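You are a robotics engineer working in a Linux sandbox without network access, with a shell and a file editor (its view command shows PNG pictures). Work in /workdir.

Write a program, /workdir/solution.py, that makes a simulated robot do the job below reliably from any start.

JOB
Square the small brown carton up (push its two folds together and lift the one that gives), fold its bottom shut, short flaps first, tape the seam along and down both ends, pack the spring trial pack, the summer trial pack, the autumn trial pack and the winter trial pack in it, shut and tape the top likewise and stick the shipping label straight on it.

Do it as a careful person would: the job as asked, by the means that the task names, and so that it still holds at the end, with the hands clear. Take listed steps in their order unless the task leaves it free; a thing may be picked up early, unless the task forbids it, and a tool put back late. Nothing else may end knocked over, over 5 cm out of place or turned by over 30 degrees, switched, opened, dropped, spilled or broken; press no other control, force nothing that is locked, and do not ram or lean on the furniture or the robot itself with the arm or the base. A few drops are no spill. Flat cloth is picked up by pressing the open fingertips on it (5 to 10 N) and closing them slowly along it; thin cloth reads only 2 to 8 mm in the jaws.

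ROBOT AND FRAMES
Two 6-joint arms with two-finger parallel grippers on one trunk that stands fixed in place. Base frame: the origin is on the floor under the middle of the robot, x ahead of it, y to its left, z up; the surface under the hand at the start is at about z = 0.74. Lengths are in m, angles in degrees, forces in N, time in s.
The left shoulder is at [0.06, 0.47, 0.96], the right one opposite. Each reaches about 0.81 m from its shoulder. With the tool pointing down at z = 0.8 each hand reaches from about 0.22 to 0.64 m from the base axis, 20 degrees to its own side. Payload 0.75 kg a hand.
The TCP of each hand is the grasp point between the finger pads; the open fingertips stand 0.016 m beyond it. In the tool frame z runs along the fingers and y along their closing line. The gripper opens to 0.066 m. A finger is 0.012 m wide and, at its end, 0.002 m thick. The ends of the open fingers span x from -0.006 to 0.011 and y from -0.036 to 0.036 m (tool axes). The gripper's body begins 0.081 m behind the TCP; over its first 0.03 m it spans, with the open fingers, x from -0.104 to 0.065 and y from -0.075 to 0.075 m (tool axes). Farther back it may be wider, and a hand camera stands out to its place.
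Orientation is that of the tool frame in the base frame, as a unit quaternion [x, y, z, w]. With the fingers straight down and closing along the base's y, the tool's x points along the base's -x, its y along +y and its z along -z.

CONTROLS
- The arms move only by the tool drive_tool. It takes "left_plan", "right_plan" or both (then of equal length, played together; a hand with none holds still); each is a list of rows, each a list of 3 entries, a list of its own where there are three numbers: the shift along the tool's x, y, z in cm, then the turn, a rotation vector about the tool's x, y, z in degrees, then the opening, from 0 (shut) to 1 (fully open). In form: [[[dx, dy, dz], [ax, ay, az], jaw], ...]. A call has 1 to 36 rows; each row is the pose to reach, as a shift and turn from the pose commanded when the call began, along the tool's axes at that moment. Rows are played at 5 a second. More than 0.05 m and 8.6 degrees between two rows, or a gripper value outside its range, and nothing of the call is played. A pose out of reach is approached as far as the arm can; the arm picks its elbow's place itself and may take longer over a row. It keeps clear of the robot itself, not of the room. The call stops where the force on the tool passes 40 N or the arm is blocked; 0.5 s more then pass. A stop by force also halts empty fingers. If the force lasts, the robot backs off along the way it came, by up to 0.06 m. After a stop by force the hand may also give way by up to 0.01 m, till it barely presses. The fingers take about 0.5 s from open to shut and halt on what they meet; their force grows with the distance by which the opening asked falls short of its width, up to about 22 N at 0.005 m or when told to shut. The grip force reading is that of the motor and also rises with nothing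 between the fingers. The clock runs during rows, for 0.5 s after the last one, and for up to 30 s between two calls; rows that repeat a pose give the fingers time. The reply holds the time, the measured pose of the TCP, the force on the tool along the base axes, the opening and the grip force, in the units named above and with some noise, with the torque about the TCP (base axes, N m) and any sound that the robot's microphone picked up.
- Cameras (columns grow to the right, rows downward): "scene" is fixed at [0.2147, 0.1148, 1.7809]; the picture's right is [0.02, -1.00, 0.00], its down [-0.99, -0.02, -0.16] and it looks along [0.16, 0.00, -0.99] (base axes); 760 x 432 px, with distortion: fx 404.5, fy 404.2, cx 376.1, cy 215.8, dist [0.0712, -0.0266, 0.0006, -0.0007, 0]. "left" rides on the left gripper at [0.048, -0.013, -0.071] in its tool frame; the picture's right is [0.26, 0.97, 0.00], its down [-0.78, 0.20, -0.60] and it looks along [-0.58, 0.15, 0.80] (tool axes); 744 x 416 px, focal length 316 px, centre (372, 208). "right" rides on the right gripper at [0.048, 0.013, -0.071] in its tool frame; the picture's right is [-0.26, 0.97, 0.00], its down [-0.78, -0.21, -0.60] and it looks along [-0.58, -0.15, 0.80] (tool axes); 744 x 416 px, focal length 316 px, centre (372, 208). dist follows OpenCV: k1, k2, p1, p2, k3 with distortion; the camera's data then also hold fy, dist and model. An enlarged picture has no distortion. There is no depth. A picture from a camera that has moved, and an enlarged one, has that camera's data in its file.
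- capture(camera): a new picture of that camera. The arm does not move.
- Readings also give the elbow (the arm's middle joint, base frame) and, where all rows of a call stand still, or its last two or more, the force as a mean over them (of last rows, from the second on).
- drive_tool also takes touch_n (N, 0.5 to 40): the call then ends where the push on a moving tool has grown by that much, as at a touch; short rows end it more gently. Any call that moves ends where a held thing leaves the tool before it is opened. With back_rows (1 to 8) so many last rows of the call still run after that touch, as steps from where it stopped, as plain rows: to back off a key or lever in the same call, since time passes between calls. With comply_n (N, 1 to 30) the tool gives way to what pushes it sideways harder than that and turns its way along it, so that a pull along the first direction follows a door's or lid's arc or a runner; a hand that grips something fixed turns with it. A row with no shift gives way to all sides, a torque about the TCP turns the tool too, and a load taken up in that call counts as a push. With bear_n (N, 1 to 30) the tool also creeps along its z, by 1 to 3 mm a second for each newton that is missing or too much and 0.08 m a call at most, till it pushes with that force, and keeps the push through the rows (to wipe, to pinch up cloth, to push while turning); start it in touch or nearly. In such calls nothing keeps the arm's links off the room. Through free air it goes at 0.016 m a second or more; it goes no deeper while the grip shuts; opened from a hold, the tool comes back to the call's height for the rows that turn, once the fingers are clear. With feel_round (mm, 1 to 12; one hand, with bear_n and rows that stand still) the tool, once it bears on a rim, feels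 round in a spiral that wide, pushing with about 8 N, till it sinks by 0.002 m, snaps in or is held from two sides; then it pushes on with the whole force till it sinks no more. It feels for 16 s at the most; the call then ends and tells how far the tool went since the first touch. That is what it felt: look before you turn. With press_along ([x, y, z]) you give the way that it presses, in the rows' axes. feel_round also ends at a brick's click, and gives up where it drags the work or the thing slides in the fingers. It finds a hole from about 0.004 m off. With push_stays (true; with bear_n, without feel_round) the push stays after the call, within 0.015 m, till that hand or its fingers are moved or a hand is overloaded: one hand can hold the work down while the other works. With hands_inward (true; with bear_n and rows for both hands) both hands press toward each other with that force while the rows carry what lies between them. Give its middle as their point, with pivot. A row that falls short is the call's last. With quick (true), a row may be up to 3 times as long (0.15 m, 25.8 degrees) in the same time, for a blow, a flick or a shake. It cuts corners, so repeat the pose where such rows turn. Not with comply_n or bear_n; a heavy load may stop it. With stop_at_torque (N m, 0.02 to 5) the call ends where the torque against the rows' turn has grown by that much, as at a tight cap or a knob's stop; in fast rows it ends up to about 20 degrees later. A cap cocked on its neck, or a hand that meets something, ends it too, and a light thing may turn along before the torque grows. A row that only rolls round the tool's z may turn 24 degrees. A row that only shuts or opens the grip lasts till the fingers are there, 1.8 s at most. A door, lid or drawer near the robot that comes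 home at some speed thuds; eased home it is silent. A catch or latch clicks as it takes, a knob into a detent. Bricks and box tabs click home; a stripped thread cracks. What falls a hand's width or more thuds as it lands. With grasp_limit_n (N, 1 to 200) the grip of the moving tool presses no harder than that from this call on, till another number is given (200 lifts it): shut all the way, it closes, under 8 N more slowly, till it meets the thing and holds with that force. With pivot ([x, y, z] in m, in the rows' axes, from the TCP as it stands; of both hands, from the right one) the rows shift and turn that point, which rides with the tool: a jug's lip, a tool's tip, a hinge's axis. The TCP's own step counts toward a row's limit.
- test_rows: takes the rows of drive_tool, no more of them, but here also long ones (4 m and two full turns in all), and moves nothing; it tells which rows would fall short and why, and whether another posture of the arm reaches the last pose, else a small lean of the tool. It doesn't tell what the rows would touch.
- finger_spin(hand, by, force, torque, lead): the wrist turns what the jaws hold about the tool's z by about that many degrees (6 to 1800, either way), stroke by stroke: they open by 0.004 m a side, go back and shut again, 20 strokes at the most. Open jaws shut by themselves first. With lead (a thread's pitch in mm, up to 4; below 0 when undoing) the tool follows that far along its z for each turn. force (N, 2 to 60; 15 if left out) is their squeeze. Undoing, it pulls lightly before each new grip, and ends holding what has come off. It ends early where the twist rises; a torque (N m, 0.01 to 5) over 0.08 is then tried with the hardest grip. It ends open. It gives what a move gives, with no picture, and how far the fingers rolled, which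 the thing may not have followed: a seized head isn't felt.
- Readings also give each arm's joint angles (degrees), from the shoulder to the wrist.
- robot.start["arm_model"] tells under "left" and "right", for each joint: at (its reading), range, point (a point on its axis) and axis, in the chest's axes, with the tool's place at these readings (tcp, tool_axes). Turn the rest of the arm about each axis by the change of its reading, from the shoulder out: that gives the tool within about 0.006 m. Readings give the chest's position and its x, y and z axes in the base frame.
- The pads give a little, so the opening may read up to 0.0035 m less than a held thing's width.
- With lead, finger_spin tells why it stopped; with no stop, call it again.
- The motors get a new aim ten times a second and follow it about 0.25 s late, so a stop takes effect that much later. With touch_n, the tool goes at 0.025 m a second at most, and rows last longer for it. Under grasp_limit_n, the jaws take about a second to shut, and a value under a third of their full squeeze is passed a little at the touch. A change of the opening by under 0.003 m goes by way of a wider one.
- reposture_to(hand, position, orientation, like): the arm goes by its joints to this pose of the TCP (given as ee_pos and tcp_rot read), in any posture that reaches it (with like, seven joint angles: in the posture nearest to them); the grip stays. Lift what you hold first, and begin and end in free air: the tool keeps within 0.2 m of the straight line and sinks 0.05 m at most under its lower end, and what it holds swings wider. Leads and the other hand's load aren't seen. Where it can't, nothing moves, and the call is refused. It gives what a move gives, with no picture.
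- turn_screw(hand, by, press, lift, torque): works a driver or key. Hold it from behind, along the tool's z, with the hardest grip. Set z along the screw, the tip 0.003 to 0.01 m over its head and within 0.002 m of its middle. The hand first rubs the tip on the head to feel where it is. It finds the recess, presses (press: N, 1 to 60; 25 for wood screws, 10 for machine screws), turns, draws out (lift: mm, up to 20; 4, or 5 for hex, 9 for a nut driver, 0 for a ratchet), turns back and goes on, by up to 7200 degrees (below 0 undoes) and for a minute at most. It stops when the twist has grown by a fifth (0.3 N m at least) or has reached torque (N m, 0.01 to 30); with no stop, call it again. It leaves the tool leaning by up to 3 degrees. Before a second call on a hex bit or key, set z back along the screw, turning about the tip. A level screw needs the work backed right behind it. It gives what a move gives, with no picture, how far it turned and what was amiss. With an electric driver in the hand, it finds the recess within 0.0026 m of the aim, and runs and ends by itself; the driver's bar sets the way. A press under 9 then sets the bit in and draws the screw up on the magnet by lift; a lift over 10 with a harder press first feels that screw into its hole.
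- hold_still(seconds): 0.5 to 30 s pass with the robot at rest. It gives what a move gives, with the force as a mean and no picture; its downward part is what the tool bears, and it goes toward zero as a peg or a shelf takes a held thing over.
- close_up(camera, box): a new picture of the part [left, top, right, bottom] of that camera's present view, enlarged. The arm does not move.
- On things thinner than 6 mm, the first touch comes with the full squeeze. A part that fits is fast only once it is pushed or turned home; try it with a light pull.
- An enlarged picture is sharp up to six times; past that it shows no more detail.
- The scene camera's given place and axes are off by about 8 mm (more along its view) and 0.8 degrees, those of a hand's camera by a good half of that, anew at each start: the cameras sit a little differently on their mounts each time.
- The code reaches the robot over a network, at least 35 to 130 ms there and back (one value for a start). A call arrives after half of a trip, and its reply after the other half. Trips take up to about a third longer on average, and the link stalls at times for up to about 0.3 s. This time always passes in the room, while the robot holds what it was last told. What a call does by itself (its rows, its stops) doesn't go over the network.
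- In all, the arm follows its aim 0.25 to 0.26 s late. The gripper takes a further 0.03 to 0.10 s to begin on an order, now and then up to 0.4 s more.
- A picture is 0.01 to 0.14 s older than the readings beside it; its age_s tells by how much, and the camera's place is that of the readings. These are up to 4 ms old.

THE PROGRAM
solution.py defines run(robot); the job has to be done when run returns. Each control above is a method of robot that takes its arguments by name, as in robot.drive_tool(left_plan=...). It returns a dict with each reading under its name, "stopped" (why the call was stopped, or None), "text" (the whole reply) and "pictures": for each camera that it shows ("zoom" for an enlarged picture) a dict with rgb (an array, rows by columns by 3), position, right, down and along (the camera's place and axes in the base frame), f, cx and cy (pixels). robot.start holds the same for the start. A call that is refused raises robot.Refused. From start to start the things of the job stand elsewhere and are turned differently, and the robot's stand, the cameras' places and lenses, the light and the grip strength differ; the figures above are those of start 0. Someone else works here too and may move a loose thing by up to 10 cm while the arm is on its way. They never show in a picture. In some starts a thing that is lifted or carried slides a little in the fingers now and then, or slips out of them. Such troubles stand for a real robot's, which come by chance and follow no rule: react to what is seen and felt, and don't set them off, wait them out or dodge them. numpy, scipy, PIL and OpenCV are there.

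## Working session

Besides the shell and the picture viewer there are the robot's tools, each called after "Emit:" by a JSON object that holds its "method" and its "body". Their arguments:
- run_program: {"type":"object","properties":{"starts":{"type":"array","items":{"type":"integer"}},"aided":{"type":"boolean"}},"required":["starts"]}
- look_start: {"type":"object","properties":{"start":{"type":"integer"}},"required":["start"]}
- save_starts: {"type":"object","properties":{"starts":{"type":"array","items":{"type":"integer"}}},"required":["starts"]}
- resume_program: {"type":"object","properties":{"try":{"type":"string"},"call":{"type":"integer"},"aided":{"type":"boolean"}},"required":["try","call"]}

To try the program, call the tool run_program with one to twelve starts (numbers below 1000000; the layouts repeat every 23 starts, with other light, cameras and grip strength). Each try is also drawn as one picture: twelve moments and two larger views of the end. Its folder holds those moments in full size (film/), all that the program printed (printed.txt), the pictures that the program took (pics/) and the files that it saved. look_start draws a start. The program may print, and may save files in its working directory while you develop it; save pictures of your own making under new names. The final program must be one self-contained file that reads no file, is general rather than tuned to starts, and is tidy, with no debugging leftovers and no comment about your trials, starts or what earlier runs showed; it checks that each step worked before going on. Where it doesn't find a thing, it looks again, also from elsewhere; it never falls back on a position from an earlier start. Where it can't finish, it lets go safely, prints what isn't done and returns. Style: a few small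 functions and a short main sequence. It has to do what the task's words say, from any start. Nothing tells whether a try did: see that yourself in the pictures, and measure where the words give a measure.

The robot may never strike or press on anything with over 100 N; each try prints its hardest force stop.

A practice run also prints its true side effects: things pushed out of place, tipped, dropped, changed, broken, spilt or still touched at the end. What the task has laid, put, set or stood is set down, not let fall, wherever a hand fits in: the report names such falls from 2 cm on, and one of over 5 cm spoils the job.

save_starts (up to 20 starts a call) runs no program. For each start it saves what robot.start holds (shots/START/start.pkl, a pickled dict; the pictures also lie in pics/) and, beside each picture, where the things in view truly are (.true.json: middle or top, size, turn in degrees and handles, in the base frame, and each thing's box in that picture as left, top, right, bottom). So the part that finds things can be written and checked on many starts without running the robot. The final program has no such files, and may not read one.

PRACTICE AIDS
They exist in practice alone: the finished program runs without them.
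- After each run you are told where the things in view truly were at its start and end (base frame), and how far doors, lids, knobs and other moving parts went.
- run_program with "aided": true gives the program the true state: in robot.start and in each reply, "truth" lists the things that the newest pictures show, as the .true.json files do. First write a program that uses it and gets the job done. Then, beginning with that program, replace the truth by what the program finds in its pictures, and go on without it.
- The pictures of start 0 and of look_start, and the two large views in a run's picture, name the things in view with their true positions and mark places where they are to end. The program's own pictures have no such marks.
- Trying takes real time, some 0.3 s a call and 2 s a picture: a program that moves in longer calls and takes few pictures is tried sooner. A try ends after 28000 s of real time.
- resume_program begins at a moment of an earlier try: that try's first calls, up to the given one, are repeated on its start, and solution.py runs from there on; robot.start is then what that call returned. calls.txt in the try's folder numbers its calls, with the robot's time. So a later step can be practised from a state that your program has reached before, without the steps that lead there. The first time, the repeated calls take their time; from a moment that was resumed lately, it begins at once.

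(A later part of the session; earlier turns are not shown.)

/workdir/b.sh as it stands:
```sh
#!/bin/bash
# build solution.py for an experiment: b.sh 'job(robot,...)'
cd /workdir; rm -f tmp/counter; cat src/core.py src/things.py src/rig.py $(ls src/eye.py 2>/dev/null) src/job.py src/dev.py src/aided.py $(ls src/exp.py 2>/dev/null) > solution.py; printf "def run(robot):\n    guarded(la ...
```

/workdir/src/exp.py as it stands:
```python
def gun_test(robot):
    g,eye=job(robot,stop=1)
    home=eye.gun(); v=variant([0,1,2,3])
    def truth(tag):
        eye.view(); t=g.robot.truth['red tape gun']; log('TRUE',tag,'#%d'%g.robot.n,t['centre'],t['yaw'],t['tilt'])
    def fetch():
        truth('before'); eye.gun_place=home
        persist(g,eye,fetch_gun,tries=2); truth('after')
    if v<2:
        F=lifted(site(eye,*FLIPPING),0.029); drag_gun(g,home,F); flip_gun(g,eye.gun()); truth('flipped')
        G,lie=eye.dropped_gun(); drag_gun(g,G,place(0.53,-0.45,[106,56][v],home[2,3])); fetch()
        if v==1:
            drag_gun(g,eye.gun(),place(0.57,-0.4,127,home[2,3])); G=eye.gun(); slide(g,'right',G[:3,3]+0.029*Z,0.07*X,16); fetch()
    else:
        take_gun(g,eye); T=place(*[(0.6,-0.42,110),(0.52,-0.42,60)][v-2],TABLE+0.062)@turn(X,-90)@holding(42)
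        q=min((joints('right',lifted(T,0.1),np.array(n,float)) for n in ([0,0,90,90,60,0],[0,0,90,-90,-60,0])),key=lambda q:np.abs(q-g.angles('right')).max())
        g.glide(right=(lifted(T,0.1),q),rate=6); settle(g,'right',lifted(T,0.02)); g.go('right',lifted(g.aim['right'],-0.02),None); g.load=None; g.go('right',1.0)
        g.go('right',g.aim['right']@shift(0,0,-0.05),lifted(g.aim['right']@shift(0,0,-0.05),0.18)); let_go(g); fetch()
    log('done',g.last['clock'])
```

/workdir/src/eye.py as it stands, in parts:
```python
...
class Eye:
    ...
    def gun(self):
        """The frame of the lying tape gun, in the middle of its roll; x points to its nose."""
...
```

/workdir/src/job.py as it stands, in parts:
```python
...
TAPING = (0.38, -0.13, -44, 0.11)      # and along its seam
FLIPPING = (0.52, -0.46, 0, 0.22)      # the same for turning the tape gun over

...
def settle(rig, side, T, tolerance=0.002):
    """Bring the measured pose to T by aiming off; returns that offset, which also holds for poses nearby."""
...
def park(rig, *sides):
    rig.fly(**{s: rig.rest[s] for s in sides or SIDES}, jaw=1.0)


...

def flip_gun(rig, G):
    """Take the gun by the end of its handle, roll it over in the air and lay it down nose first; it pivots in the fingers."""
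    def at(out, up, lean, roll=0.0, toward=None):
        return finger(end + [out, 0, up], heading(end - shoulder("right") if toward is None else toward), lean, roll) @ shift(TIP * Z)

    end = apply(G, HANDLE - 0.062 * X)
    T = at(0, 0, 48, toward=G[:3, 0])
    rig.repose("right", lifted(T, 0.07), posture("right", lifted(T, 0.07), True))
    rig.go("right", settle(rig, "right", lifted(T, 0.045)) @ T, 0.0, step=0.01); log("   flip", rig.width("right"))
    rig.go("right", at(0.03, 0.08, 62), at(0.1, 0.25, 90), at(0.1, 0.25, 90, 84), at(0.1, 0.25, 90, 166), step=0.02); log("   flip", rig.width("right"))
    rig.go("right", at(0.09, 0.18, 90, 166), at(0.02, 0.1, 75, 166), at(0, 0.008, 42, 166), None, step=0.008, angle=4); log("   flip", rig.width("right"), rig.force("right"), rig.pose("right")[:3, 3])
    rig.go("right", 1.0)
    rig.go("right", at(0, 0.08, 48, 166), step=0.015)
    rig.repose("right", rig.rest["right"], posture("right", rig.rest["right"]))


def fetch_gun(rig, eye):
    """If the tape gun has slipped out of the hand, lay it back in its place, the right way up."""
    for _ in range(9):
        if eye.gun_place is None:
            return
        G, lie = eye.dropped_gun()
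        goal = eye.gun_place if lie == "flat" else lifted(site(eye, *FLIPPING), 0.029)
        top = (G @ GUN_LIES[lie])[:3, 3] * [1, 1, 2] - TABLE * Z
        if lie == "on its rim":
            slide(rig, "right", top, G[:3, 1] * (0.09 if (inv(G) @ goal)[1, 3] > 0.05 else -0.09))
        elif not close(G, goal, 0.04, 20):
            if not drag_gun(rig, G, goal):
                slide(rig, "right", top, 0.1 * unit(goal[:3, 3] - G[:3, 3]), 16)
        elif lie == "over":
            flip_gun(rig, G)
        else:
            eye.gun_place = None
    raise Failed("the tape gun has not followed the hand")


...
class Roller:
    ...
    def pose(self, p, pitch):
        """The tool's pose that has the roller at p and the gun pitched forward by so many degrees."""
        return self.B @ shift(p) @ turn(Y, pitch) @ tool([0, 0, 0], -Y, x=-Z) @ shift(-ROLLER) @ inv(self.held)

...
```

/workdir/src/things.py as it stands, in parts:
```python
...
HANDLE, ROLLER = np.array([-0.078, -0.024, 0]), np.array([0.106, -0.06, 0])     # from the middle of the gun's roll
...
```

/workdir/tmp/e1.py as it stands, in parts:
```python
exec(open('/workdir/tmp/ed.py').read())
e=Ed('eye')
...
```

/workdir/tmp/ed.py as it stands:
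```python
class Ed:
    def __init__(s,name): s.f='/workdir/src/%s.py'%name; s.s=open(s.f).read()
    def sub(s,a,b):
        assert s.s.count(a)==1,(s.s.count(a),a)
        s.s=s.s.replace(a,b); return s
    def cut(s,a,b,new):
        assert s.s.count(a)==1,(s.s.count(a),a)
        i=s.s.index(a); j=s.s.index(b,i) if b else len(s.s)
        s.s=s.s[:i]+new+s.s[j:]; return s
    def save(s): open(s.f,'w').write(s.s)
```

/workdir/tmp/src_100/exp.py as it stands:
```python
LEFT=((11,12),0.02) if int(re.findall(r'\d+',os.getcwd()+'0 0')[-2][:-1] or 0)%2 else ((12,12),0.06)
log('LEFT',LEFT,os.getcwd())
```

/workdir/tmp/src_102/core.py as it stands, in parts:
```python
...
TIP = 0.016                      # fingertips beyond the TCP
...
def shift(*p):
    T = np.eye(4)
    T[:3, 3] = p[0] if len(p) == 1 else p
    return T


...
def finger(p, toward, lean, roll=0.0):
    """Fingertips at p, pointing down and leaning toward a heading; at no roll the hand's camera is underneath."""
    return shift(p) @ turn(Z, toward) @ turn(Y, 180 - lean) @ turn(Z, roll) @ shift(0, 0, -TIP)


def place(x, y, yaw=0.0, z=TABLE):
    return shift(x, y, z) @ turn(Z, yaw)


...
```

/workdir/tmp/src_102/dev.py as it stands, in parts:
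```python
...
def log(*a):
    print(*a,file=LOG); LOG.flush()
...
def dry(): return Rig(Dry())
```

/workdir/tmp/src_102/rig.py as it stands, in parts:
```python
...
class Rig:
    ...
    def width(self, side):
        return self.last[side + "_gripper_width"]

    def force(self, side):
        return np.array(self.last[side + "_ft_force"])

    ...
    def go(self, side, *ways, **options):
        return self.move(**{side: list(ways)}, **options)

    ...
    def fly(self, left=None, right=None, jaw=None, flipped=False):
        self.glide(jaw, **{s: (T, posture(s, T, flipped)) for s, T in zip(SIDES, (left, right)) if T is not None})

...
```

```bash
cd /workdir; cat src/eye.py
```

```text
# ------------------------------------------------------------------ seeing

COLOURS = {"table": (0, 0), "grey": (0.14, -0.14), "carton": (0.34, -0.49), "tape": (0.52, -0.86), "red": (1.04, -0.22),
           "spring": (-0.32, -0.81), "summer": (0.35, -1.5), "autumn": (0.75, -1.0), "winter": (-0.38, 0.33)}   # log of red and blue over green, less the table's
BROWN, TAPE = {"carton": 1, "tape": 0.2}, {"tape": 1, "autumn": 1, "carton": -0.5}
FINGERS = np.array([[x, way * y, z] for xs, y, z in (((0.008, -0.001), 0.001, 0.0145), ((0.0147, -0.0123), 0.0142, -0.0155))
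                    for way in (1, -1) for x in xs])                  # corners of the shut fingers' ends
SQUARE = np.array([[-1, -1], [1, -1], [1, 1], [-1, 1]]) / 2


def grid(xs, ys, z):
    return np.stack(np.broadcast_arrays(np.array(xs)[:, None], np.array(ys), z), -1)


def bulk(side, q):
    """Balls (x, y, z, radius) that hold an arm and its gripper, without the fingers."""
    elbow, wrist, T = links(side, q)
    path = [shoulder(side), elbow[:3, 3], wrist[:3, 3], apply(T, -0.12 * Z)]
    middles = np.vstack([np.linspace(a, b, 7) for a, b in zip(path, path[1:])])
    return np.vstack([np.c_[middles, np.linspace(0.06, 0.04, 21)], np.c_[apply(T, BODY), np.full(len(BODY), 0.025)]])


def clearance(origin, points, balls):
    """How far the lines of sight from the origin to the points stay clear of the balls."""
    rays = (points - origin) / np.linalg.norm(points - origin, axis=1, keepdims=True)
    return (np.linalg.norm(np.cross(rays[:, None], balls[:, :3] - origin), axis=2) - balls[:, 3]).min(axis=1)


class View:
    """A picture and its camera."""

    def __init__(self, picture, error=np.eye(4), tint=None):
        self.rgb = picture["rgb"]
        self.camera = error @ tool(picture["position"], picture["along"], y=picture["down"])
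        self.focal, self.centre = np.array([picture["f"], picture.get("fy", picture["f"])]), np.array([picture["cx"], picture["cy"]])
        self.lens = picture.get("dist", np.zeros(5))
        self.size = np.array(self.rgb.shape[1::-1])
        smooth = cv2.GaussianBlur(self.rgb.astype(np.float32), (0, 0), 0.8)
        self.light = smooth.mean(axis=2)
        self.chroma = np.log((smooth[..., ::2] + 2) / (smooth[..., 1:2] + 2))
        self.hidden = np.zeros(self.light.shape, np.uint8)
        self.tint = tint or self.table_colour()

    def project(self, points):
        p = (np.asarray(points) - self.camera[:3, 3]) @ self.camera[:3, :3]
        p = p[..., :2] / np.maximum(p[..., 2:], 0.01)
        r = np.minimum((p * p).sum(axis=-1, keepdims=True), 1.5)
        return self.centre + self.focal * p * (1 + r * (self.lens[0] + r * (self.lens[1] + r * self.lens[4])))

    def holds(self, points):
        return (np.abs(self.project(points) / self.size - 0.5) < 0.49).all()

    def scale(self, point):
        """Pixels per metre at a point."""
        return float(self.focal[0] / np.linalg.norm(point - self.camera[:3, 3]))

    def sample(self, image, points):
        return cv2.remap(image, self.project(points).astype(np.float32), None, cv2.INTER_LINEAR)

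    def table_colour(self):
        """Chroma and brightness of the table, which tell the camera's colour cast and exposure."""
        points = grid(np.arange(0.33, 0.62, 0.005), np.arange(-0.55, 0.45, 0.005), TABLE)
        chroma, light = self.sample(self.chroma, points), self.sample(self.light, points)
        lit = light > 0.5 * np.percentile(light[light > 0], 75)
        counts, reds, blues = np.histogram2d(*chroma[lit].T, bins=50, range=[[-0.4, 0.1], [-0.15, 0.35]])
        common = cv2.GaussianBlur(counts, (0, 0), 2) * np.exp(5 * (blues[:-1] - reds[:-1, None]))      # the table is bluer than the arms
        i, j = np.unravel_index(common.argmax(), common.shape)
        blue = lit & (np.linalg.norm(chroma - [reds[i], blues[j]], axis=2) < 0.09)
        return np.median(chroma[blue], axis=0), np.median(light[blue])

    def hide(self, balls):
        for *middle, radius in balls:
            cv2.circle(self.hidden, tuple(self.project(middle).astype(int).tolist()), int(1.1 * radius * self.scale(middle)), 1, -1)

    def votes(self, **worth):
        """For each pixel, how much it speaks for a thing; worth gives that by colour. The arms speak neither way."""
        worth = {"table": -1.0, "grey": -0.7, **worth}
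        plane = grid(np.arange(-2, 2, 0.02), np.arange(-2, 2, 0.02), 0)[..., :2] - COLOURS["grey"]
        odds = {name: sum(np.exp(-np.linalg.norm(plane - depth * (np.array(colour) - COLOURS["grey"]), axis=2) / 0.025) for depth in (0.9, 1.25))
                for name, colour in COLOURS.items()}
        total, where = sum(odds.values()), ((self.chroma - self.tint[0] + 2) / 0.02)[..., ::-1].astype(np.float32)
        vote, grey = (cv2.remap((share / total).astype(np.float32), where, None, cv2.INTER_LINEAR)
                      for share in (sum(worth.get(name, -0.3) * odds[name] for name in odds if name != "grey"), odds["grey"]))
        white = np.clip(4 * (self.light / self.tint[1] - 1.05), 0, 1)
        return vote + grey * (white * worth.get("white", worth["grey"]) + (1 - white) * worth["grey"] * (1 - self.hidden))

    def silhouette(self, parts, shrink=1):
        """Where a shape is seen that is made of convex parts, each given by its corners."""
        mask = np.zeros(-(-self.size[::-1] // shrink), np.uint8)
        for part in np.round(16 * (self.project(parts) - (shrink - 1) / 2) / shrink).astype(np.int32):
            cv2.fillConvexPoly(mask, cv2.convexHull(part), 1, shift=4)
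        return mask

    def fit(self, votes, shape, start, spread, rounds=16):
        """The numbers for which the shape covers the most votes, and how many these are."""
        small = cv2.resize(votes, tuple((-(-self.size // 2)).tolist()), interpolation=cv2.INTER_AREA)
        start, spread = np.array(start, float), np.array(spread, float)

        def score(x):
            return float(small[self.silhouette(shape(*(start + spread * x)), 2).view(bool)].sum()) - 2 * x @ x

        random, mean, cover = np.random.default_rng(0), np.zeros(len(start)), np.eye(len(start))
        for _ in range(rounds):
            best = np.array(sorted(random.multivariate_normal(mean, cover, 12 + 4 * len(start)), key=score)[-3 - len(start):])
            cover = 0.55 * cover + 0.45 * (best - mean).T @ (best - mean) / len(best)
            mean = best.mean(axis=0)
        return start + spread * mean, score(mean)

    def match(self, votes, parts):
        """How well a shape and the votes agree: 1 if they fill it and end at its outline."""
        inside = self.silhouette(parts)
        reach = 2 * int(0.012 * self.scale(np.mean(parts, axis=(0, 1)))) + 1
        around = cv2.dilate(inside, np.ones((reach, reach), np.uint8)) > inside
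        own = np.maximum(votes[inside > 0], 0).sum()
        return float(own / (1 + np.abs(votes[inside > 0]).sum() + 2 * np.maximum(votes[around], 0).sum()))

    def scan(self, votes, size, z, xs, ys, yaws):
        """Place (x, y, yaw) of the level rectangle of this size that holds the most votes and has the fewest around it."""
        xs, ys = (np.arange(low - size[0], high + size[0], 0.004) for low, high in (xs, ys))
        flat, n = self.sample(votes, grid(xs, ys, z)), int(size[0] / 0.004)
        reach = 0.004 * np.arange(-n * 3 // 4 - 4, n * 3 // 4 + 5)
        found = []
        for yaw in yaws:
            out = (np.abs(apply(turn(Z, -yaw), grid(reach, reach, 0))[..., :2]) - np.array(size) / 2).max(axis=2)
            score = (cv2.filter2D(flat, -1, np.float32(out < 0)) - cv2.filter2D(np.maximum(flat, 0), -1, np.float32(np.abs(out - 0.01) < 0.008)))[n:-n, n:-n]
            i, j = np.unravel_index(score.argmax(), score.shape)
            found.append((score[i, j], xs[i + n], ys[j + n], yaw))
        return max(found)[1:]

    def wedge(self, corners, tip, reach):
        """The pixel of a dark wedge's tip, looked for around where its corners (those at the tip first) are expected, and how sure it is."""
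        mm, corners = self.scale(corners[0]) / 1000, self.project(corners)
        hull, end = cv2.convexHull(np.float32(corners), returnPoints=False)[:, 0], corners[:4].mean(axis=0)
        colour = cv2.GaussianBlur(np.float32(self.rgb), (0, 0), 1.2)
        tone = np.log(colour.mean(axis=2) + 1.2 * np.ptp(colour, axis=2) + 8)
        slope = np.array([cv2.Sobel(tone, -1, 1, 0), cv2.Sobel(tone, -1, 0, 1)]) * mm / 4
        slope /= np.linalg.norm(slope, axis=0) + 0.25
        steps = np.arange(-int(1000 * reach * mm), int(1000 * reach * mm) + 1)
        score, total = np.zeros((len(steps),) * 2), 1e-6
        for i, j in zip(hull, np.roll(hull, -1)):
            along, length = unit(corners[j] - corners[i]), np.linalg.norm(corners[j] - corners[i])
            for p in corners[i] + np.arange(0.7 * mm, length * (min(i, j) < 4), 1.4 * mm)[:, None] * along:
                weight = np.exp(-np.linalg.norm(p - end) / mm / 18)
                across = [cv2.getRectSubPix(part, score.shape, tuple(p)) for part in slope]
                score, total = score + weight * (across[0] * along[1] - across[1] * along[0]), total + weight
        v, u = np.unravel_index(cv2.GaussianBlur(score, (0, 0), 1).argmax(), score.shape)
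        return self.project(tip) + steps[[u, v]], score[v, u] / total


# ------------------------------------------------------------------ shapes

def block(T, size):
    """Corners of a block that stands at T."""
    return apply(T, np.array([[*corner, z] for corner in SQUARE for z in (0, 1)]) * size)


def drum(T, radius, low, high):
    return apply(T, [[radius * cosd(a), radius * sind(a), z] for a in range(0, 360, 20) for z in (low, high)])


def lying(x, y, yaw, angle):
    """Frame of the lying carton's lower long wall, given the place of the carton's middle."""
    return place(x, y, yaw) @ shift(-WIDTH / 2 * cosd(angle), 0, 0)


def tube_shape(x, y, yaw, angle):
    corners = block(np.eye(4), [LENGTH + 0.005, HEIGHT + 2 * FLAP, 1])
    corners = corners * [1, 1, 0.005] + corners[:, 2:] * WIDTH * [cosd(angle), 0, sind(abs(angle))]
    return apply(lying(x, y, yaw, angle), [corners])


def box_shape(z, x, y, yaw, skew, *flaps):
    """The standing carton with its upper hinges at z; its near, right, far and left flaps are folded in by their angles."""
    hinges = np.c_[SQUARE * (2 * np.array(HINGE) + BOARD), np.zeros(4)] @ [[1, 0, 0], [sind(skew), cosd(skew), 0], [0, 0, 1]]
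    ends, down, flaps = np.roll(hinges, -1, axis=0), (TABLE - z) * Z, np.array(flaps)[:, None]
    along = (ends - hinges) / np.linalg.norm(ends - hinges, axis=1, keepdims=True)
    up = FLAP * (cosd(flaps) * Z + sind(flaps) * along[:, [1, 0, 2]] * [-1, 1, 0])
    a, b = hinges + 0.004 * along, ends - 0.004 * along
    parts = [np.stack([hinges, ends, ends + down, hinges + down], axis=1), np.stack([a, b, b + up, a + up], axis=1)]
    return apply(place(x, y, yaw, z), np.vstack(parts + [[hinges + down]] * int(z < TABLE + UPRIGHT + 0.01)))


def gun_shape(G):
    """The red parts of the tape gun: the hub of its roll and its handle."""
    return np.array([drum(G, 0.0365, 0.024, 0.026), np.resize(block(G @ shift(-0.125, -0.0247, -0.014), [0.13, 0.019, 0.028]), (36, 3))])


def tape_shape(G):
    """The tape on the gun: its roll, the gun's roller and the stretch between them."""
    stretch = apply(G, [[x, y, z] for x, y in ((0.054, -0.008), (0.106, -0.049)) for z in (-0.024, 0.024)])
    return np.array([drum(G, 0.055, -0.024, 0.024), drum(G @ shift(ROLLER), 0.0115, -0.024, 0.024), np.resize(stretch, (36, 3))])


# ----------------------------------------------------------- finding things

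class Eye:
    """Finds the things of the job, mostly in close-ups of the scene camera."""

    def __init__(self, rig):
        self.rig, self.error, self.whole = rig, np.eye(4), View(rig.look("scene"))
        self.tints, self.edge, self.random = {"scene": self.whole.tint}, None, np.random.default_rng(0)
        self.lying, self.standing = None, None            # the carton as it was last seen
        self.gun_place = None                             # where the tape gun lay, until it is back there
        self.packed = {}                                  # for each pack in the carton, its end and its height

    def view(self, points=None, margin=0.04):
        """A new picture of the whole scene, or a close-up of these points."""
        box = None
        if points is not None:
            points, size = np.reshape(points, (-1, 3)), self.whole.size
            p = self.whole.project(points)
            half = size * np.max([*((np.ptp(p, axis=0) / 2 + margin * self.whole.scale(points[0])) / size), 1 / 12])
            if half[0] < 0.45 * size[0]:
                middle = np.clip((p.min(axis=0) + p.max(axis=0)) / 2, half, size - half)
                box = np.r_[middle - half, middle + half].astype(int).tolist()
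        view = View(self.rig.look("scene", box), self.error, self.tints["scene"])
        for s in SIDES:
            view.hide(bulk(s, self.rig.angles(s)))
            view.hide([[*apply(self.rig.pose(s), [0, y * self.rig.width(s), z]), 0.02 - z / 3] for y in (-0.5, 0.5) for z in (0, -0.035)])
        return view

    def hand_view(self, side):
        view = View(self.rig.look(side), self.rig.pose(side) @ inv(self.rig.reading(side)), self.tints.get(side))
        view.hidden[:] = 1
        return view

    def from_above(self, side, x, y):
        """A picture of a place on the table, taken by a hand."""
        away = np.array([x, y, 0]) - shoulder(side) * [1, 1, 0]
        p = shoulder(side) + unit(away) * np.clip(np.linalg.norm(away) - 0.22, 0.2, 0.42) + 0.07 * Z
        self.rig.fly(**{side: finger(p, heading(away), 0)}, jaw=1.0)
        view = self.hand_view(side)
        park(self.rig, side)
        return view

    def search(self, what, find, side, *places):
        """Find a thing with the scene camera or, failing that, with a hand's camera from above these places."""
        found = find(self.view(), self.view)
        for x, y in places:
            if found is None:
                view = self.from_above(side, x, y)
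                found = find(view, lambda *_: view)
        if found is None:
            raise Failed(what + " is not seen")
        return found

    # calibration

    def choose_rest(self):
        """Have the right arm wait farther out if it would hide the table from the scene camera."""
        work = np.vstack([grid(np.arange(0.27, 0.62, 0.04), np.arange(-0.5, 0.46, 0.04), 0.78).reshape(-1, 3),
                          grid(np.arange(0.24, 0.52, 0.02), np.arange(-0.22, 0.14, 0.02), 0.9).reshape(-1, 3)])
        rests = [self.rig.rest["right"]] + [finger([0.06 + 0.22 * cosd(a), -0.47 - 0.22 * sind(a), 1.0], -a, 30) for a in (25, 50, 75, 95)]
        hidden = [np.mean(clearance(self.whole.camera[:3, 3], work, bulk("right", posture("right", T))) < 0) for T in rests]
        self.rig.rest["right"] = rests[np.argmin(hidden + 0.015 * np.arange(len(rests)))]
< truncated lines 258-309 >
... np.arange(0.16, 0.4, 0.002)
        table = self.whole.sample(self.whole.votes(table=1, grey=-1), grid(xs, np.arange(-0.3, 0.45, 0.004), TABLE))
        self.edge = xs[np.argmin(np.cumsum((table > 0.3).mean(axis=1) - 0.15))]

    def trim_wrist(self, side):
        """Learn the error of the last joint's reading from how the lying carton is turned in the hand's picture."""
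        for _ in range(3):
            self.tube()
            view = self.from_above(side, *self.lying[:2])
            self.tints[side], votes = view.tint, view.votes(**BROWN)
            x = view.fit(votes, lambda *p: tube_shape(*p, self.lying[3]), self.lying[:3], [0.015, 0.015, 6], 12)[0]; log("  trim", side, x - self.lying[:3], view.match(votes, tube_shape(*x, self.lying[3])))
            if view.match(votes, tube_shape(*x, self.lying[3])) > 0.8 and close(place(*x), place(*self.lying[:3]), 0.045, 15):
                self.rig.bias[side][5] += mirror(side) * (x[2] - self.lying[2])
                return

    # packs

    def pack_votes(self, view, name):
        """Votes for a pack's colour and for the print that this colour surrounds."""
        votes = view.votes(**{**dict.fromkeys(PACKS, -0.1), name: 1, "white": 0.1, "tape": 0.5 if name == "autumn" else 0, "grey": -0.4})
        least = np.full_like(votes, -1)
        for patch in cv2.findContours(np.uint8(votes > 0.5), cv2.RETR_EXTERNAL, cv2.CHAIN_APPROX_SIMPLE)[0]:
            cv2.fillConvexPoly(least, cv2.convexHull(patch), 0.5)
        return np.maximum(votes, least)

    def fit_pack(self, view, name, P, lies, spread):
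        """The best of the ways in which a pack may lie near P (turn and size): how well it matches, its frame and its size."""
        votes, fits = self.pack_votes(view, name), []
        for by, size in lies:
            x, score = view.fit(votes, lambda *x: [block(place(*x), size)], numbers(P @ turn(Z, by)), [spread, spread, 1500 * spread], 12)
            fits.append((score, view.match(votes, [block(place(*x), size)]), place(*x), size))
        return max(fits, key=lambda fit: fit[0])[1:]

    def spot_pack(self, view, name):
        x = view.scan(self.pack_votes(view, name), PACK[:2], TABLE + 0.025, (0.2, 0.72), (-0.25, 0.5), range(0, 180, 15))
        return self.fit_pack(view, name, place(*x), [(0, PACK), (90, PACK)], 0.008)

    def pack(self, name):
        """Where a pack is, and its size as it lies."""
        def find(view, closer):
            match, P, _ = self.spot_pack(view, name)
            if match > 0.35:
                view = closer(block(P, PACK))
                fit = self.fit_pack(view, name, P, [(0, PACK)], 0.005)
                for orders in ([[0, 1, 2]], [[0, 1, 2], [2, 1, 0], [2, 0, 1]]):          # flat, then also on a side or on end
                    if fit[0] < 0.9:
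                        fit = self.fit_pack(view, name, fit[1], [(by, PACK[order]) for by in (0, 90) for order in orders], 0.008)
                self.match = fit[0]
                return fit[1:] if fit[0] > 0.65 else None

        return self.search("the %s pack" % name, find, "left", (0.4, 0.35), (0.45, 0.1), (0.6, 0.3))

    def pack_stays(self, name, P, size):
        """Whether the left hand's camera sees the pack where it was found."""
        match, Q, _ = self.fit_pack(self.hand_view("left"), name, P, [(0, size)], 0.008); log("  stays", round(match, 2), np.array(numbers(inv(P) @ Q)))
        return match > 0.6 and close(P, Q, 0.018, 12)

    def obstacles(self, name):
        """Frames and sizes of the label feeder and of the packs on the table, but for this one."""
        view = self.view()
        found = [self.spot_pack(view, other) for other in PACKS if other != name and other not in self.packed]
        L = place(*self.spot_label(view))
        return [(P, size) for match, P, size in found if match > 0.35] + [(L, [*LABEL, FEEDER[2]]), (L @ shift(0.026, 0, 0), FEEDER)]

    def in_carton(self, name):
        """Whether the colour of a pack shows in the open carton."""
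        B = self.standing

        def area(view):
            inside = view.sample(view.votes(**{name: 1}), apply(B, grid(np.arange(-0.1, 0.1, 0.002), np.arange(-0.07, 0.07, 0.002), -0.04))); log("  inside", name, (inside > 0.5).sum() * 0.002**2)
            return (inside > 0.5).sum() * 0.002**2

        return area(self.view(block(B, [LENGTH, WIDTH, 0]))) > 0.0015 or area(self.from_above("left", *(B[:2, 3] + [0.1, -0.12]))) > 0.001

    # carton

    def find_tube(self):
        """Search the table for the lying carton, which may have been moved, turned or opened since it was last seen."""
        view = self.view()
        votes, last = view.votes(**BROWN), self.lying
        yaws = np.arange(-180, 0, 8) if last is None else last[2] + np.arange(-80, 81, 8)
        starts = [[*view.scan(votes, (0.37, 0.25), TABLE + 0.02, (0.25, 0.6), (-0.35, 0.2), yaws), 2]]
        starts += [] if last is None else [[*last[:3], angle] for angle in (25, 75)]
        x = max((view.fit(votes, tube_shape, x, [0.025, 0.025, 8, 3 + x[3] / 6], 12) for x in starts), key=lambda fit: fit[1])[0]
        if last is None:                        # the print tells the long wall from the short one
            ink = [view.sample(view.light, apply(lying(*x), grid(np.arange(u, u + 0.1, 0.002), np.arange(-0.03, 0.03, 0.002), 0.01))).std() for u in (0.1, -0.05)]
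            x[2] += 180 * (ink[1] > ink[0])
        return x

    def tube(self, changed=False):
        """The lying carton: the frame of its lower long wall and the angle of its short walls."""
        for afresh in (changed or self.lying is None, True, True):
            x = self.find_tube() if afresh else self.lying
            view = self.view(tube_shape(*x))
            votes = view.votes(**BROWN)
            x, _ = view.fit(votes, tube_shape, x, [0.012, 0.012, 4, 8]); self.match = view.match(votes, tube_shape(*x))
            if view.match(votes, tube_shape(*x)) > 0.85:
                self.lying = x
                return lying(*x), abs(x[3])
        raise Failed("the lying carton is not seen clearly")

    def box(self, state, near=None):
        """The frame of the standing carton, and the angles of its two long flaps, near and far."""
        def shape(*x):
            return box_shape(B[2, 3], *x)

        B = self.standing if near is None else near
        flaps, spread = {OPEN: ([0, 0, -10, 0], [8, 8, 15, 8]), FOLDED: ([38, 86, 38, 86], [10, 1, 10, 1]), SHUT: ([88, 90, 88, 90], [2, 1, 2, 1])}[state]
        for reach in (0.02, 0.06):
            view = self.view(shape(*numbers(B), 0, *flaps), 3 * reach)
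            votes = view.votes(**BROWN, white=0 if state == SHUT else -0.7)
            x = view.fit(votes, lambda *p: shape(*p, 0, *flaps), numbers(B), [reach, reach, 6 + 200 * reach], 10)[0]
            x, _ = view.fit(votes, shape, [*x, 0, *flaps], [0.005, 0.005, 3, 8 if state == OPEN else 2, *spread], 18); self.match = view.match(votes, shape(*x)); self.x = x
            if view.match(votes, shape(*x)) > (0.8 if reach < 0.05 else 0.6):
                self.standing = place(*x[:3], B[2, 3])
                return self.standing, [self.flap_angle(view, B[2, 3], x[:4], k, x[4 + k]) for k in (0, 2)]
        raise Failed("the carton does not stand as it should")

    def flap_angle(self, view, z, x, k, outline):
        """A flap's angle, told by the dark line of its free edge or else by the carton's outline."""
        size = 2 * int(0.0035 * view.scale(np.array([*x[:2], z]))) + 1
        lines = cv2.morphologyEx(np.log(view.light + 6), cv2.MORPH_BLACKHAT, np.ones((size, size), np.uint8))
        angles = outline + np.arange(-24, 25, 1.5)
        edges = np.array([np.linspace(*box_shape(z, *x, a, a, a, a)[4 + k, 2:], 42)[1:-1] for a in angles])
        seen = 1.0 - view.sample(view.hidden, edges)
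        dark = (view.sample(cv2.GaussianBlur(np.minimum(lines, 0.6), (0, 0), size / 6), edges) * seen).sum(axis=1) / (seen.sum(axis=1) + 5)
        dark *= 1 - np.abs(angles - outline) / 150
        return angles[dark.argmax()] - 2 if dark.max() > 0.1 else outline

    def tape_on_top(self, B):
        """For points along the seam, whether tape is seen there."""
        view = self.view(block(B, [LENGTH, WIDTH, 0]))
        strip = view.sample(view.votes(**TAPE), apply(B, grid(np.arange(-0.1, 0.101, 0.005), np.arange(-0.012, 0.013, 0.003), BOARD)))
        return (strip > 0).mean(axis=1) > 0.5

    def tape_on_wall(self, side, B):
        """Whether a hand's camera sees tape running down the end wall before it."""
        view, wall = self.hand_view(side), B @ shift(mirror(side) * (HINGE[0] + BOARD / 2), 0, 0) @ turn(Y, 90)
        strip = view.sample(view.votes(**TAPE), apply(wall, grid(np.arange(0.012, 0.04, 0.003), np.arange(-0.012, 0.013, 0.003), 0))); log("  wall", side, ''.join('#' if t else '.' for t in (view.sample(view.votes(**TAPE), apply(wall, grid(np.arange(-0.02, 0.075, 0.003), np.arange(-0.012, 0.013, 0.003), 0))) > 0).mean(axis=1) > 0.5))
        return (strip > 0).mean() > 0.5

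    # tape gun and label

    def fit_gun(self, view, G, turns=(0,)):
        votes = view.votes(red=1)
        fits = [view.fit(votes, lambda *x: gun_shape(place(*x, G[2, 3])), numbers(G @ turn(Z, by)), [0.01, 0.01, 10], 12) for by in turns]
        G = place(*max(fits, key=lambda fit: fit[1])[0], G[2, 3])
        return view.match(votes, gun_shape(G)), G

    def sees_handle(self, view, G):
        return (view.sample(view.votes(red=1), apply(G, grid(np.arange(-0.18, -0.07, 0.005), HANDLE[1:2], 0))) > 0).mean() > 0.25

    def gun(self):
        """The frame of the lying tape gun, in the middle of its roll; x points to its nose."""
        def find(view, closer):
            x, y, _ = view.scan(view.votes(red=1), (0.06, 0.06), TABLE + 0.055, (0.3, 0.75), (-0.65, -0.2), [0])
            _, G = self.fit_gun(view, place(x, y, 10, TABLE + 0.029), range(-180, 180, 30))
            if view.holds(gun_shape(G)):
                view = closer(gun_shape(G), 0.02)
                match, G = self.fit_gun(view, G); self.match = match
                return G if match > 0.7 and self.sees_handle(view, G) else None

        return self.search("the tape gun", find, "right", (0.5, -0.47), (0.5, -0.25), (0.65, -0.5))

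    def dropped_gun(self):
        """Where the tape gun has come to lie, and in which way."""
        def frame(*x):
            return place(*x, TABLE + 0.029) @ shift(0.04 * X)

        def fit(view, votes, starts, lie):
            def shape(*x):
                return np.vstack([part(frame(*x) @ GUN_LIES[lie]) for part in (gun_shape, tape_shape)])

            starts = sorted(starts, key=lambda x: votes[::2, ::2][view.silhouette(shape(*x), 2).view(bool)].clip(0).sum())
            x, score = max((view.fit(votes, shape, x, [0.02, 0.02, 12], 14) for x in starts[-6:]), key=lambda fit: fit[1])
            return score * view.match(votes, shape(*x)), view.match(votes, shape(*x)), frame(*x), lie

        def find(view, _):
            x, y, _ = view.scan(view.votes(red=1, table=0, grey=0), (0.06, 0.06), TABLE + 0.04, (0.25, 0.8), (-0.7, -0.1), [0])
            starts = [[x + by * cosd(yaw), y + by * sind(yaw), yaw] for yaw in range(0, 360, 15) for by in np.arange(-0.06, 0.18, 0.02)]
            _, match, G, lie = max((fit(view, view.votes(red=1.5, tape=1, autumn=1, grey=0), starts, lie) for lie in GUN_LIES), key=lambda fit: fit[0]); log("  dropped", lie, np.round(numbers(G), 3), round(match, 2))
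            if match > 0.72 and view.holds(tape_shape(G)[0]) and self.sees_handle(view, G @ GUN_LIES[lie]):
                return G, lie

        return self.search("the tape gun", find, "right", (0.5, -0.47), (0.65, -0.5), (0.5, -0.25), (0.4, -0.6))

    def gun_stays(self, G):
        """Whether the right hand's camera sees the tape gun where it was found."""
        match, H = self.fit_gun(self.hand_view("right"), G); log("  stays", round(match, 2), np.array(numbers(inv(G) @ H)))
        return match > 0.6 and close(G, H, 0.03, 10)

    def seam(self, view, B):
        """How far aside the seam's right end is seen from where it should be: a dark line, or midway between the edges of tape."""
        found, middles = [], np.arange(64, 137)
        for by in range(-3, 4):
            top = apply(B @ turn(Z, by, 0.1 * X), grid(np.arange(-0.035, 0.075, 0.002), 0.0005 * np.arange(-100, 101), BOARD / 2))
            red = np.median(view.sample(view.chroma, top)[..., 0], axis=1)
            tone = np.log(np.float32(view.sample(view.rgb, top[np.cumprod(red > red[0] - 0.1) > 0])) + 6)
            line = cv2.morphologyEx(tone.mean(axis=2), cv2.MORPH_BLACKHAT, np.ones((1, 15), np.uint8)).mean(axis=0)
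            edge = np.linalg.norm(np.median(np.roll(tone, 3, axis=1) - np.roll(tone, -3, axis=1), axis=0), axis=1).clip(0, 0.25)
            pair = np.max([np.sqrt(edge[middles - half] * edge[middles + half]) for half in range(40, 57)], axis=0)
            score = np.maximum(line[middles] - 0.1, 0) + pair - 0.0005 * np.abs(middles - 100)
            found.append((score.max() - 0.003 * abs(by), 0.0005 * (middles[score.argmax()] - 100)))
        return max(found)[1]

    def held_gun(self, G, B):
        """The frame of the gun, which hovers near G over the seam but may have swung in the fingers, and that swing."""
        def frame(swing, aside, out=0.0):
            return G @ turn(Y, swing, (HANDLE + ROLLER) / 2) @ shift(out, 0, aside)

        view = self.hand_view("left")
        votes = view.votes(**{**TAPE, "carton": -0.2})
        x, _ = view.fit(votes, lambda *x: tape_shape(frame(*x)), [2, -0.003, 0], [8, 0.016, 0.008]); self.match = view.match(votes, tape_shape(frame(*x)))
        if view.match(votes, tape_shape(frame(*x))) < 0.6 or abs(x[0] - 4) > 14:
            raise Failed("the tape gun does not sit well in the hand")
        return shift(-self.seam(view, B) * B[:3, 1]) @ frame(*x[:2]), x[0]

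    def spot_label(self, view):
        return view.scan(view.votes(white=1, grey=-0.2), LABEL, TABLE + FEEDER[2], (0.45, 0.75), (0.05, 0.45), range(-45, 46, 9))

    def fit_label(self, view, L, spread):
        def shape(*x):
            return [block(place(*x, L[2, 3]), [*LABEL, 0])]

        votes = view.votes(white=1, grey=-0.4)
        x, _ = view.fit(votes, shape, numbers(L), [spread, spread, 5], 12); self.match = view.match(votes, shape(*x))
        log("  label match %.2f" % self.match)
        return place(*x, L[2, 3]) if view.match(votes, shape(*x)) > 0.65 else None

    def label_on(self, L):
        """The label's frame, if it lies near L."""
        return self.fit_label(self.view(block(L, [LENGTH, WIDTH, 0])), L, 0.01)

    def label(self):
        """The label's frame on its feeder; x points away from its free end."""
        def find(view, closer):
            L = place(*self.spot_label(view), TABLE + FEEDER[2])
            return self.fit_label(closer(block(L, [*LABEL, 0])), L, 0.006)

        return self.search("the label", find, "left", (0.6, 0.25), (0.55, 0.4))
```

```bash
cd /workdir; cat > tmp/e.py <<'EOF'
exec(open('/workdir/tmp/ed.py').read())
Ed('job').cut('def flip_gun(','def fetch_gun(','''def flip_gun(rig, G, goal):
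    """Lift the gun by the end of its handle, so that it hangs from the fingers, spin it round and lay it down nose first."""
    def at(G, out, up, lean, roll):
        return G @ finger(HANDLE + [out - 0.08, 0, up], 0, lean, roll) @ shift(TIP * Z)

    rig.fly(right=at(G, 0, 0.09, 10, 0), jaw=1.0)
    rig.go("right", settle(rig, "right", at(G, 0, 0.05, 10, 0)) @ at(G, 0, 0, 10, 0), 0.0, step=0.01); log("   flip", rig.width("right"))
    rig.go("right", at(G, 0.03, 0.12, 10, 0), *[at(goal, 0.14, 0.29, 0, roll) for roll in (0, 90, 180)], step=0.015); log("   flip", rig.width("right"))
    rig.go("right", at(goal, 0.3, 0.28, 40, 180), at(goal, 0.13, 0.22, 35, 180), at(goal, 0.03, 0.12, 30, 180), at(goal, 0, 0.008, 20, 180), step=0.01); log("   flip", rig.width("right"), rig.force("right"), rig.pose("right")[:3, 3])
    rig.go("right", 1.0)
    rig.go("right", at(goal, 0, 0.1, 20, 180), step=0.015)
    park(rig, "right")


''').sub('flip_gun(rig, G)\n','flip_gun(rig, G, goal)\n').sub('FLIPPING = (0.52, -0.46, 0, 0.22) ','FLIPPING = (0.5, -0.42, 20, 0.22) ').save()
Ed('exp').sub('flip_gun(g,eye.gun())','flip_gun(g,eye.gun(),F)').save()
EOF
python3 tmp/e.py; cat > tmp/v3.py <<'EOF'
exec(open('/workdir/tmp/lib.py').read()); exec(open('/workdir/src/dev.py').read())
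for y,x in ((39,0.5),(1,0.54)):
    g=dry(); flip_gun(g,place(x,-0.42,y,0.769),place(x,-0.42,20,0.769))
EOF
python3 tmp/v3.py
```

```text
  dry t3  r m50 f7 e99 [-16   6 125  12  44 -64]
  dry t4  r m51 f3 e99 [-16  11 127  14  37 -66]
  dry t4  r m51 f1 e99 [-16  12 127  14  36 -66]
  dry t6  r m50 f2 e99 [-16  20 128  18  27 -71]
   flip 0.0
  dry t12  r m32 f7 e71 [ 3 14 71  0 94 -3]
  dry t17  r m12 f7 e71 [  3  14  71   0  94 163]
   flip 0.0
  dry t24  r m12 f3 e71 [ -2   0 108  20  39 146]
  dry t31  r m30 f4 e99 [-12  12 144  60  12  90]
   flip 0.0 [0 0 0] [ 0.3597 -0.4966  0.777 ]
  dry t31  r m34 f0 e99 [-12  12 144  60  12  90]
  dry t33  r m34 f12 e99 [-12  -7 141  21  31 131]
  dry t38  r m38 f5 e99 [ 13 -35 126  -2  79  13]
  dry t2  r m47 f6 e99 [  4   1 131  -1  38   4]
  dry t3  r m45 f4 e99 [  4   7 133  -1  30   5]
  dry t4  r m45 f1 e99 [  4   8 133  -1  29   5]
  dry t5  r m44 f2 e99 [  4  17 134  -2  19   5]
   flip 0.0
  dry t11  r m27 f7 e57 [ 3 24 57  0 99 -4]
  dry t16  r m12 f7 e57 [  3  24  57   0  99 163]
   flip 0.0
  dry t23  r m12 f4 e56 [ -2   7  99  19  41 147]
  dry t30  r m28 f2 e99 [-10  16 136  45  14 107]
   flip 0.0 [0 0 0] [ 0.3997 -0.4966  0.777 ]
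  dry t30  r m42 f0 e99 [-10  16 136  45  14 107]
  dry t32  r m40 f7 e99 [-10   0 133  19  31 135]
  dry t38  r m46 f5 e99 [ 13 -35 126  -2  79  13]
```

```bash
cd /workdir; sed -i 's/variant(\[0,1,2,3\])/variant([0,1,2])/' src/exp.py; ./b.sh 'gun_test(robot)'
```

```text
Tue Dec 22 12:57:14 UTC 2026
```

Emit:
{"method": "run_program", "body": {"starts": [273,284,280], "aided": true}}

```text
start 273: the program ran to its end; ended at 425 s after 166 calls; force stops 0; side effects: none; picture: runs/104_start273/film.png
truly, at the start (base frame, m): spring trial pack middle [0.305, 0.27, 0.76], turned -88.0 degrees; small brown carton inside top [0.355, -0.045, 0.818], turned -90.0 degrees; summer trial pack middle [0.377, 0.191, 0.76], turned -106.0 degrees; autumn trial pack middle [0.43, 0.27, 0.76], turned -91.0 degrees; winter trial pack middle [0.441, 0.348, 0.76], turned 96.0 degrees; shipping label middle [0.555, 0.23, 0.815], turned -90.0 degrees; small brown carton left bottom flap middle [0.315, -0.01, 0.748], turned to 0.0 degrees (shut 90.0, open 0.0); small brown carton front bottom flap middle [0.311, -0.045, 0.742], turned to 0.0 degrees (shut 90.0, open 0.0); small brown carton left wall middle [0.4, -0.01, 0.748], turned to 2.0 degrees (shut 90.0, open 0.0); label feeder middle [0.581, 0.23, 0.777], turned -90.0 degrees; small brown carton back bottom flap middle [0.311, -0.195, 0.751], turned to 0.0 degrees (shut 90.0, open 0.0); small brown carton left top flap middle [0.485, -0.01, 0.748], turned to 0.0 degrees (shut 90.0, open 0.0); small brown carton front top flap middle [0.489, -0.045, 0.742], turned to 0.0 degrees (shut 90.0, open 0.0); small brown carton back wall middle [0.4, -0.195, 0.751], turned to 178.0 degrees (shut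 90.0, open 0.0); small brown carton back top flap middle [0.489, -0.195, 0.751], turned to 0.0 degrees (shut 90.0, open 0.0)
truly, at the end (base frame, m): small brown carton middle [0.403, -0.044, 0.742], turned -92.0 degrees; spring trial pack middle [0.305, 0.27, 0.76], turned -88.0 degrees; small brown carton inside top [0.359, -0.042, 0.818], turned -92.0 degrees; summer trial pack middle [0.377, 0.191, 0.76], turned -106.0 degrees; autumn trial pack middle [0.43, 0.27, 0.76], turned -91.0 degrees; winter trial pack middle [0.441, 0.348, 0.76], turned 96.0 degrees; shipping label middle [0.555, 0.23, 0.815], turned -90.0 degrees; red tape gun middle [0.416, -0.478, 0.769], turned 11.0 degrees; small brown carton right bottom flap middle [0.311, -0.225, 0.744], turned to 0.0 degrees (shut 90.0, open 0.0); small brown carton back bottom flap middle [0.309, -0.19, 0.751], turned to 0.0 degrees (shut 90.0, open 0.0); small brown carton right wall middle [0.396, -0.229, 0.744], turned to 2.0 degrees (shut 90.0, open 0.0); small brown carton back wall middle [0.397, -0.194, 0.751], turned to 178.0 degrees (shut 90.0, open 0.0); small brown carton back top flap middle [0.486, -0.197, 0.751], turned to 0.5 degrees (shut 90.0, open 0.0)
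truly, parts that move: small brown carton left bottom flap turns from 90 (shut) to 0 (open) degrees: 0 at the start, 0 to 0 on the way, 0 at the end; small brown carton front bottom flap turns from 90 (shut) to 0 (open) degrees: 0 at the start, 0 to 0 on the way, 0 at the end; small brown carton left wall turns from 90 (shut) to 0 (open) degrees: 2 at the start, 2 to 2 on the way, 2 at the end; small brown carton back bottom flap turns from 90 (shut) to 0 (open) degrees: 0 at the start, 0 to 0 on the way, 0 at the end; small brown carton left top flap turns from 90 (shut) to 0 (open) degrees: 0 at the start, 0 to 0 on the way, 0 at the end; small brown carton front top flap turns from 90 (shut) to 0 (open) degrees: 0 at the start, 0 to 0 on the way, 0 at the end; small brown carton back wall turns from 90 (shut) to 0 (open) degrees: 178 at the start, 178 to 178 on the way, 178 at the end; small brown carton back top flap turns from 90 (shut) to 0 (open) degrees: 0 at the start, 0 to 0.5 on the way, 0.5 at the end

start 284: the program ran to its end; ended at 320 s after 123 calls; force stops 0; side effects: none; picture: runs/104_start284/film.png
truly, at the start (base frame, m): spring trial pack middle [0.454, 0.326, 0.76], turned 140.0 degrees; small brown carton inside top [0.362, -0.111, 0.818], turned -81.0 degrees; summer trial pack middle [0.339, 0.374, 0.76], turned -25.0 degrees; autumn trial pack middle [0.433, 0.16, 0.76], turned 52.0 degrees; winter trial pack middle [0.583, 0.166, 0.76], turned 120.0 degrees; shipping label middle [0.575, 0.329, 0.815], turned -117.0 degrees; label feeder middle [0.599, 0.317, 0.777], turned -117.0 degrees; small brown carton left bottom flap middle [0.316, -0.083, 0.748], turned to 0.0 degrees (shut 90.0, open 0.0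); small brown carton front bottom flap middle [0.318, -0.118, 0.742], turned to 0.0 degrees (shut 90.0, open 0.0); small brown carton left wall middle [0.4, -0.069, 0.748], turned to 2.0 degrees (shut 90.0, open 0.0); small brown carton left top flap middle [0.484, -0.055, 0.748], turned to 0.0 degrees (shut 90.0, open 0.0); small brown carton front top flap middle [0.493, -0.089, 0.742], turned to 0.0 degrees (shut 90.0, open 0.0); small brown carton back bottom flap middle [0.342, -0.266, 0.751], turned to 0.0 degrees (shut 90.0, open 0.0); small brown carton back wall middle [0.43, -0.252, 0.751], turned to 178.0 degrees (shut 90.0, open 0.0)
truly, at the end (base frame, m): small brown carton middle [0.392, -0.084, 0.744], turned -79.0 degrees; spring trial pack middle [0.454, 0.326, 0.76], turned 140.0 degrees; small brown carton inside top [0.349, -0.093, 0.82], turned -79.0 degrees; summer trial pack middle [0.339, 0.374, 0.76], turned -25.0 degrees; autumn trial pack middle [0.433, 0.16, 0.76], turned 52.0 degrees; winter trial pack middle [0.583, 0.166, 0.76], turned 120.0 degrees; shipping label middle [0.575, 0.329, 0.815], turned -117.0 degrees; small brown carton back bottom flap middle [0.334, -0.248, 0.75], turned to 0.0 degrees (shut 90.0, open 0.0); label feeder middle [0.599, 0.317, 0.777], turned -117.0 degrees
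truly, parts that move: small brown carton left bottom flap turns from 90 (shut) to 0 (open) degrees: 0 at the start, 0 to 0 on the way, 0 at the end; small brown carton front bottom flap turns from 90 (shut) to 0 (open) degrees: 0 at the start, 0 to 0 on the way, 0 at the end; small brown carton left wall turns from 90 (shut) to 0 (open) degrees: 2 at the start, 2 to 2 on the way, 2 at the end; small brown carton left top flap turns from 90 (shut) to 0 (open) degrees: 0 at the start, 0 to 0 on the way, 0 at the end; small brown carton front top flap turns from 90 (shut) to 0 (open) degrees: 0 at the start, 0 to 0 on the way, 0 at the end; small brown carton back bottom flap turns from 90 (shut) to 0 (open) degrees: 0 at the start, 0 to 0 on the way, 0 at the end; small brown carton back wall turns from 90 (shut) to 0 (open) degrees: 178 at the start, 178 to 178 on the way, 178 at the end; small brown carton back top flap turns from 90 (shut) to 0 (open) degrees: 0 at the start, 0 to 0 on the way, 0 at the end

start 280: the program ran to its end; ended at 363 s after 143 calls; force stops 0; side effects: none; picture: runs/104_start280/film.png
truly, at the start (base frame, m): small brown carton middle [0.45, -0.101, 0.742], turned -91.0 degrees; spring trial pack middle [0.393, 0.392, 0.76], turned 35.0 degrees; small brown carton inside top [0.406, -0.1, 0.818], turned -91.0 degrees; summer trial pack middle [0.362, 0.263, 0.76], turned -177.0 degrees; autumn trial pack middle [0.472, 0.203, 0.76], turned 2.0 degrees; winter trial pack middle [0.36, 0.132, 0.76], turned -140.0 degrees; shipping label middle [0.604, 0.239, 0.815], turned -70.0 degrees; small brown carton left bottom flap middle [0.366, -0.064, 0.748], turned to 0.0 degrees (shut 90.0, open 0.0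); small brown carton front bottom flap middle [0.361, -0.099, 0.742], turned to 0.0 degrees (shut 90.0, open 0.0); small brown carton left wall middle [0.451, -0.066, 0.748], turned to 2.0 degrees (shut 90.0, open 0.0); small brown carton left top flap middle [0.536, -0.067, 0.748], turned to 0.0 degrees (shut 90.0, open 0.0); small brown carton front top flap middle [0.539, -0.102, 0.742], turned to 0.0 degrees (shut 90.0, open 0.0); small brown carton back bottom flap middle [0.359, -0.249, 0.751], turned to 0.0 degrees (shut 90.0, open 0.0); small brown carton back wall middle [0.448, -0.251, 0.751], turned to 178.0 degrees (shut 90.0, open 0.0); small brown carton back top flap middle [0.537, -0.252, 0.751], turned to 0.0 degrees (shut 90.0, open 0.0); label feeder middle [0.629, 0.248, 0.777], turned -70.0 degrees
truly, at the end (base frame, m): small brown carton middle [0.45, -0.101, 0.742], turned -91.0 degrees; spring trial pack middle [0.393, 0.392, 0.76], turned 35.0 degrees; small brown carton inside top [0.406, -0.1, 0.818], turned -91.0 degrees; summer trial pack middle [0.362, 0.263, 0.76], turned -177.0 degrees; autumn trial pack middle [0.472, 0.203, 0.76], turned 2.0 degrees; winter trial pack middle [0.36, 0.132, 0.76], turned -140.0 degrees; shipping label middle [0.604, 0.239, 0.815], turned -70.0 degrees; red tape gun middle [0.475, -0.441, 0.769], turned 4.0 degrees; small brown carton back bottom flap middle [0.359, -0.249, 0.751], turned to 0.0 degrees (shut 90.0, open 0.0); small brown carton back wall middle [0.448, -0.251, 0.751], turned to 178.0 degrees (shut 90.0, open 0.0)
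truly, parts that move: small brown carton left bottom flap turns from 90 (shut) to 0 (open) degrees: 0 at the start, 0 to 0 on the way, 0 at the end; small brown carton front bottom flap turns from 90 (shut) to 0 (open) degrees: 0 at the start, 0 to 0 on the way, 0 at the end; small brown carton left wall turns from 90 (shut) to 0 (open) degrees: 2 at the start, 2 to 2 on the way, 2 at the end; small brown carton left top flap turns from 90 (shut) to 0 (open) degrees: 0 at the start, 0 to 0 on the way, 0 at the end; small brown carton front top flap turns from 90 (shut) to 0 (open) degrees: 0 at the start, 0 to 0 on the way, 0 at the end; small brown carton back bottom flap turns from 90 (shut) to 0 (open) degrees: 0 at the start, 0 to 0 on the way, 0 at the end; small brown carton back wall turns from 90 (shut) to 0 (open) degrees: 178 at the start, 178 to 178 on the way, 178 at the end; small brown carton back top flap turns from 90 (shut) to 0 (open) degrees: 0 at the start, 0 to 0 on the way, 0 at the end
fetch gun: a pose is out of reach
```

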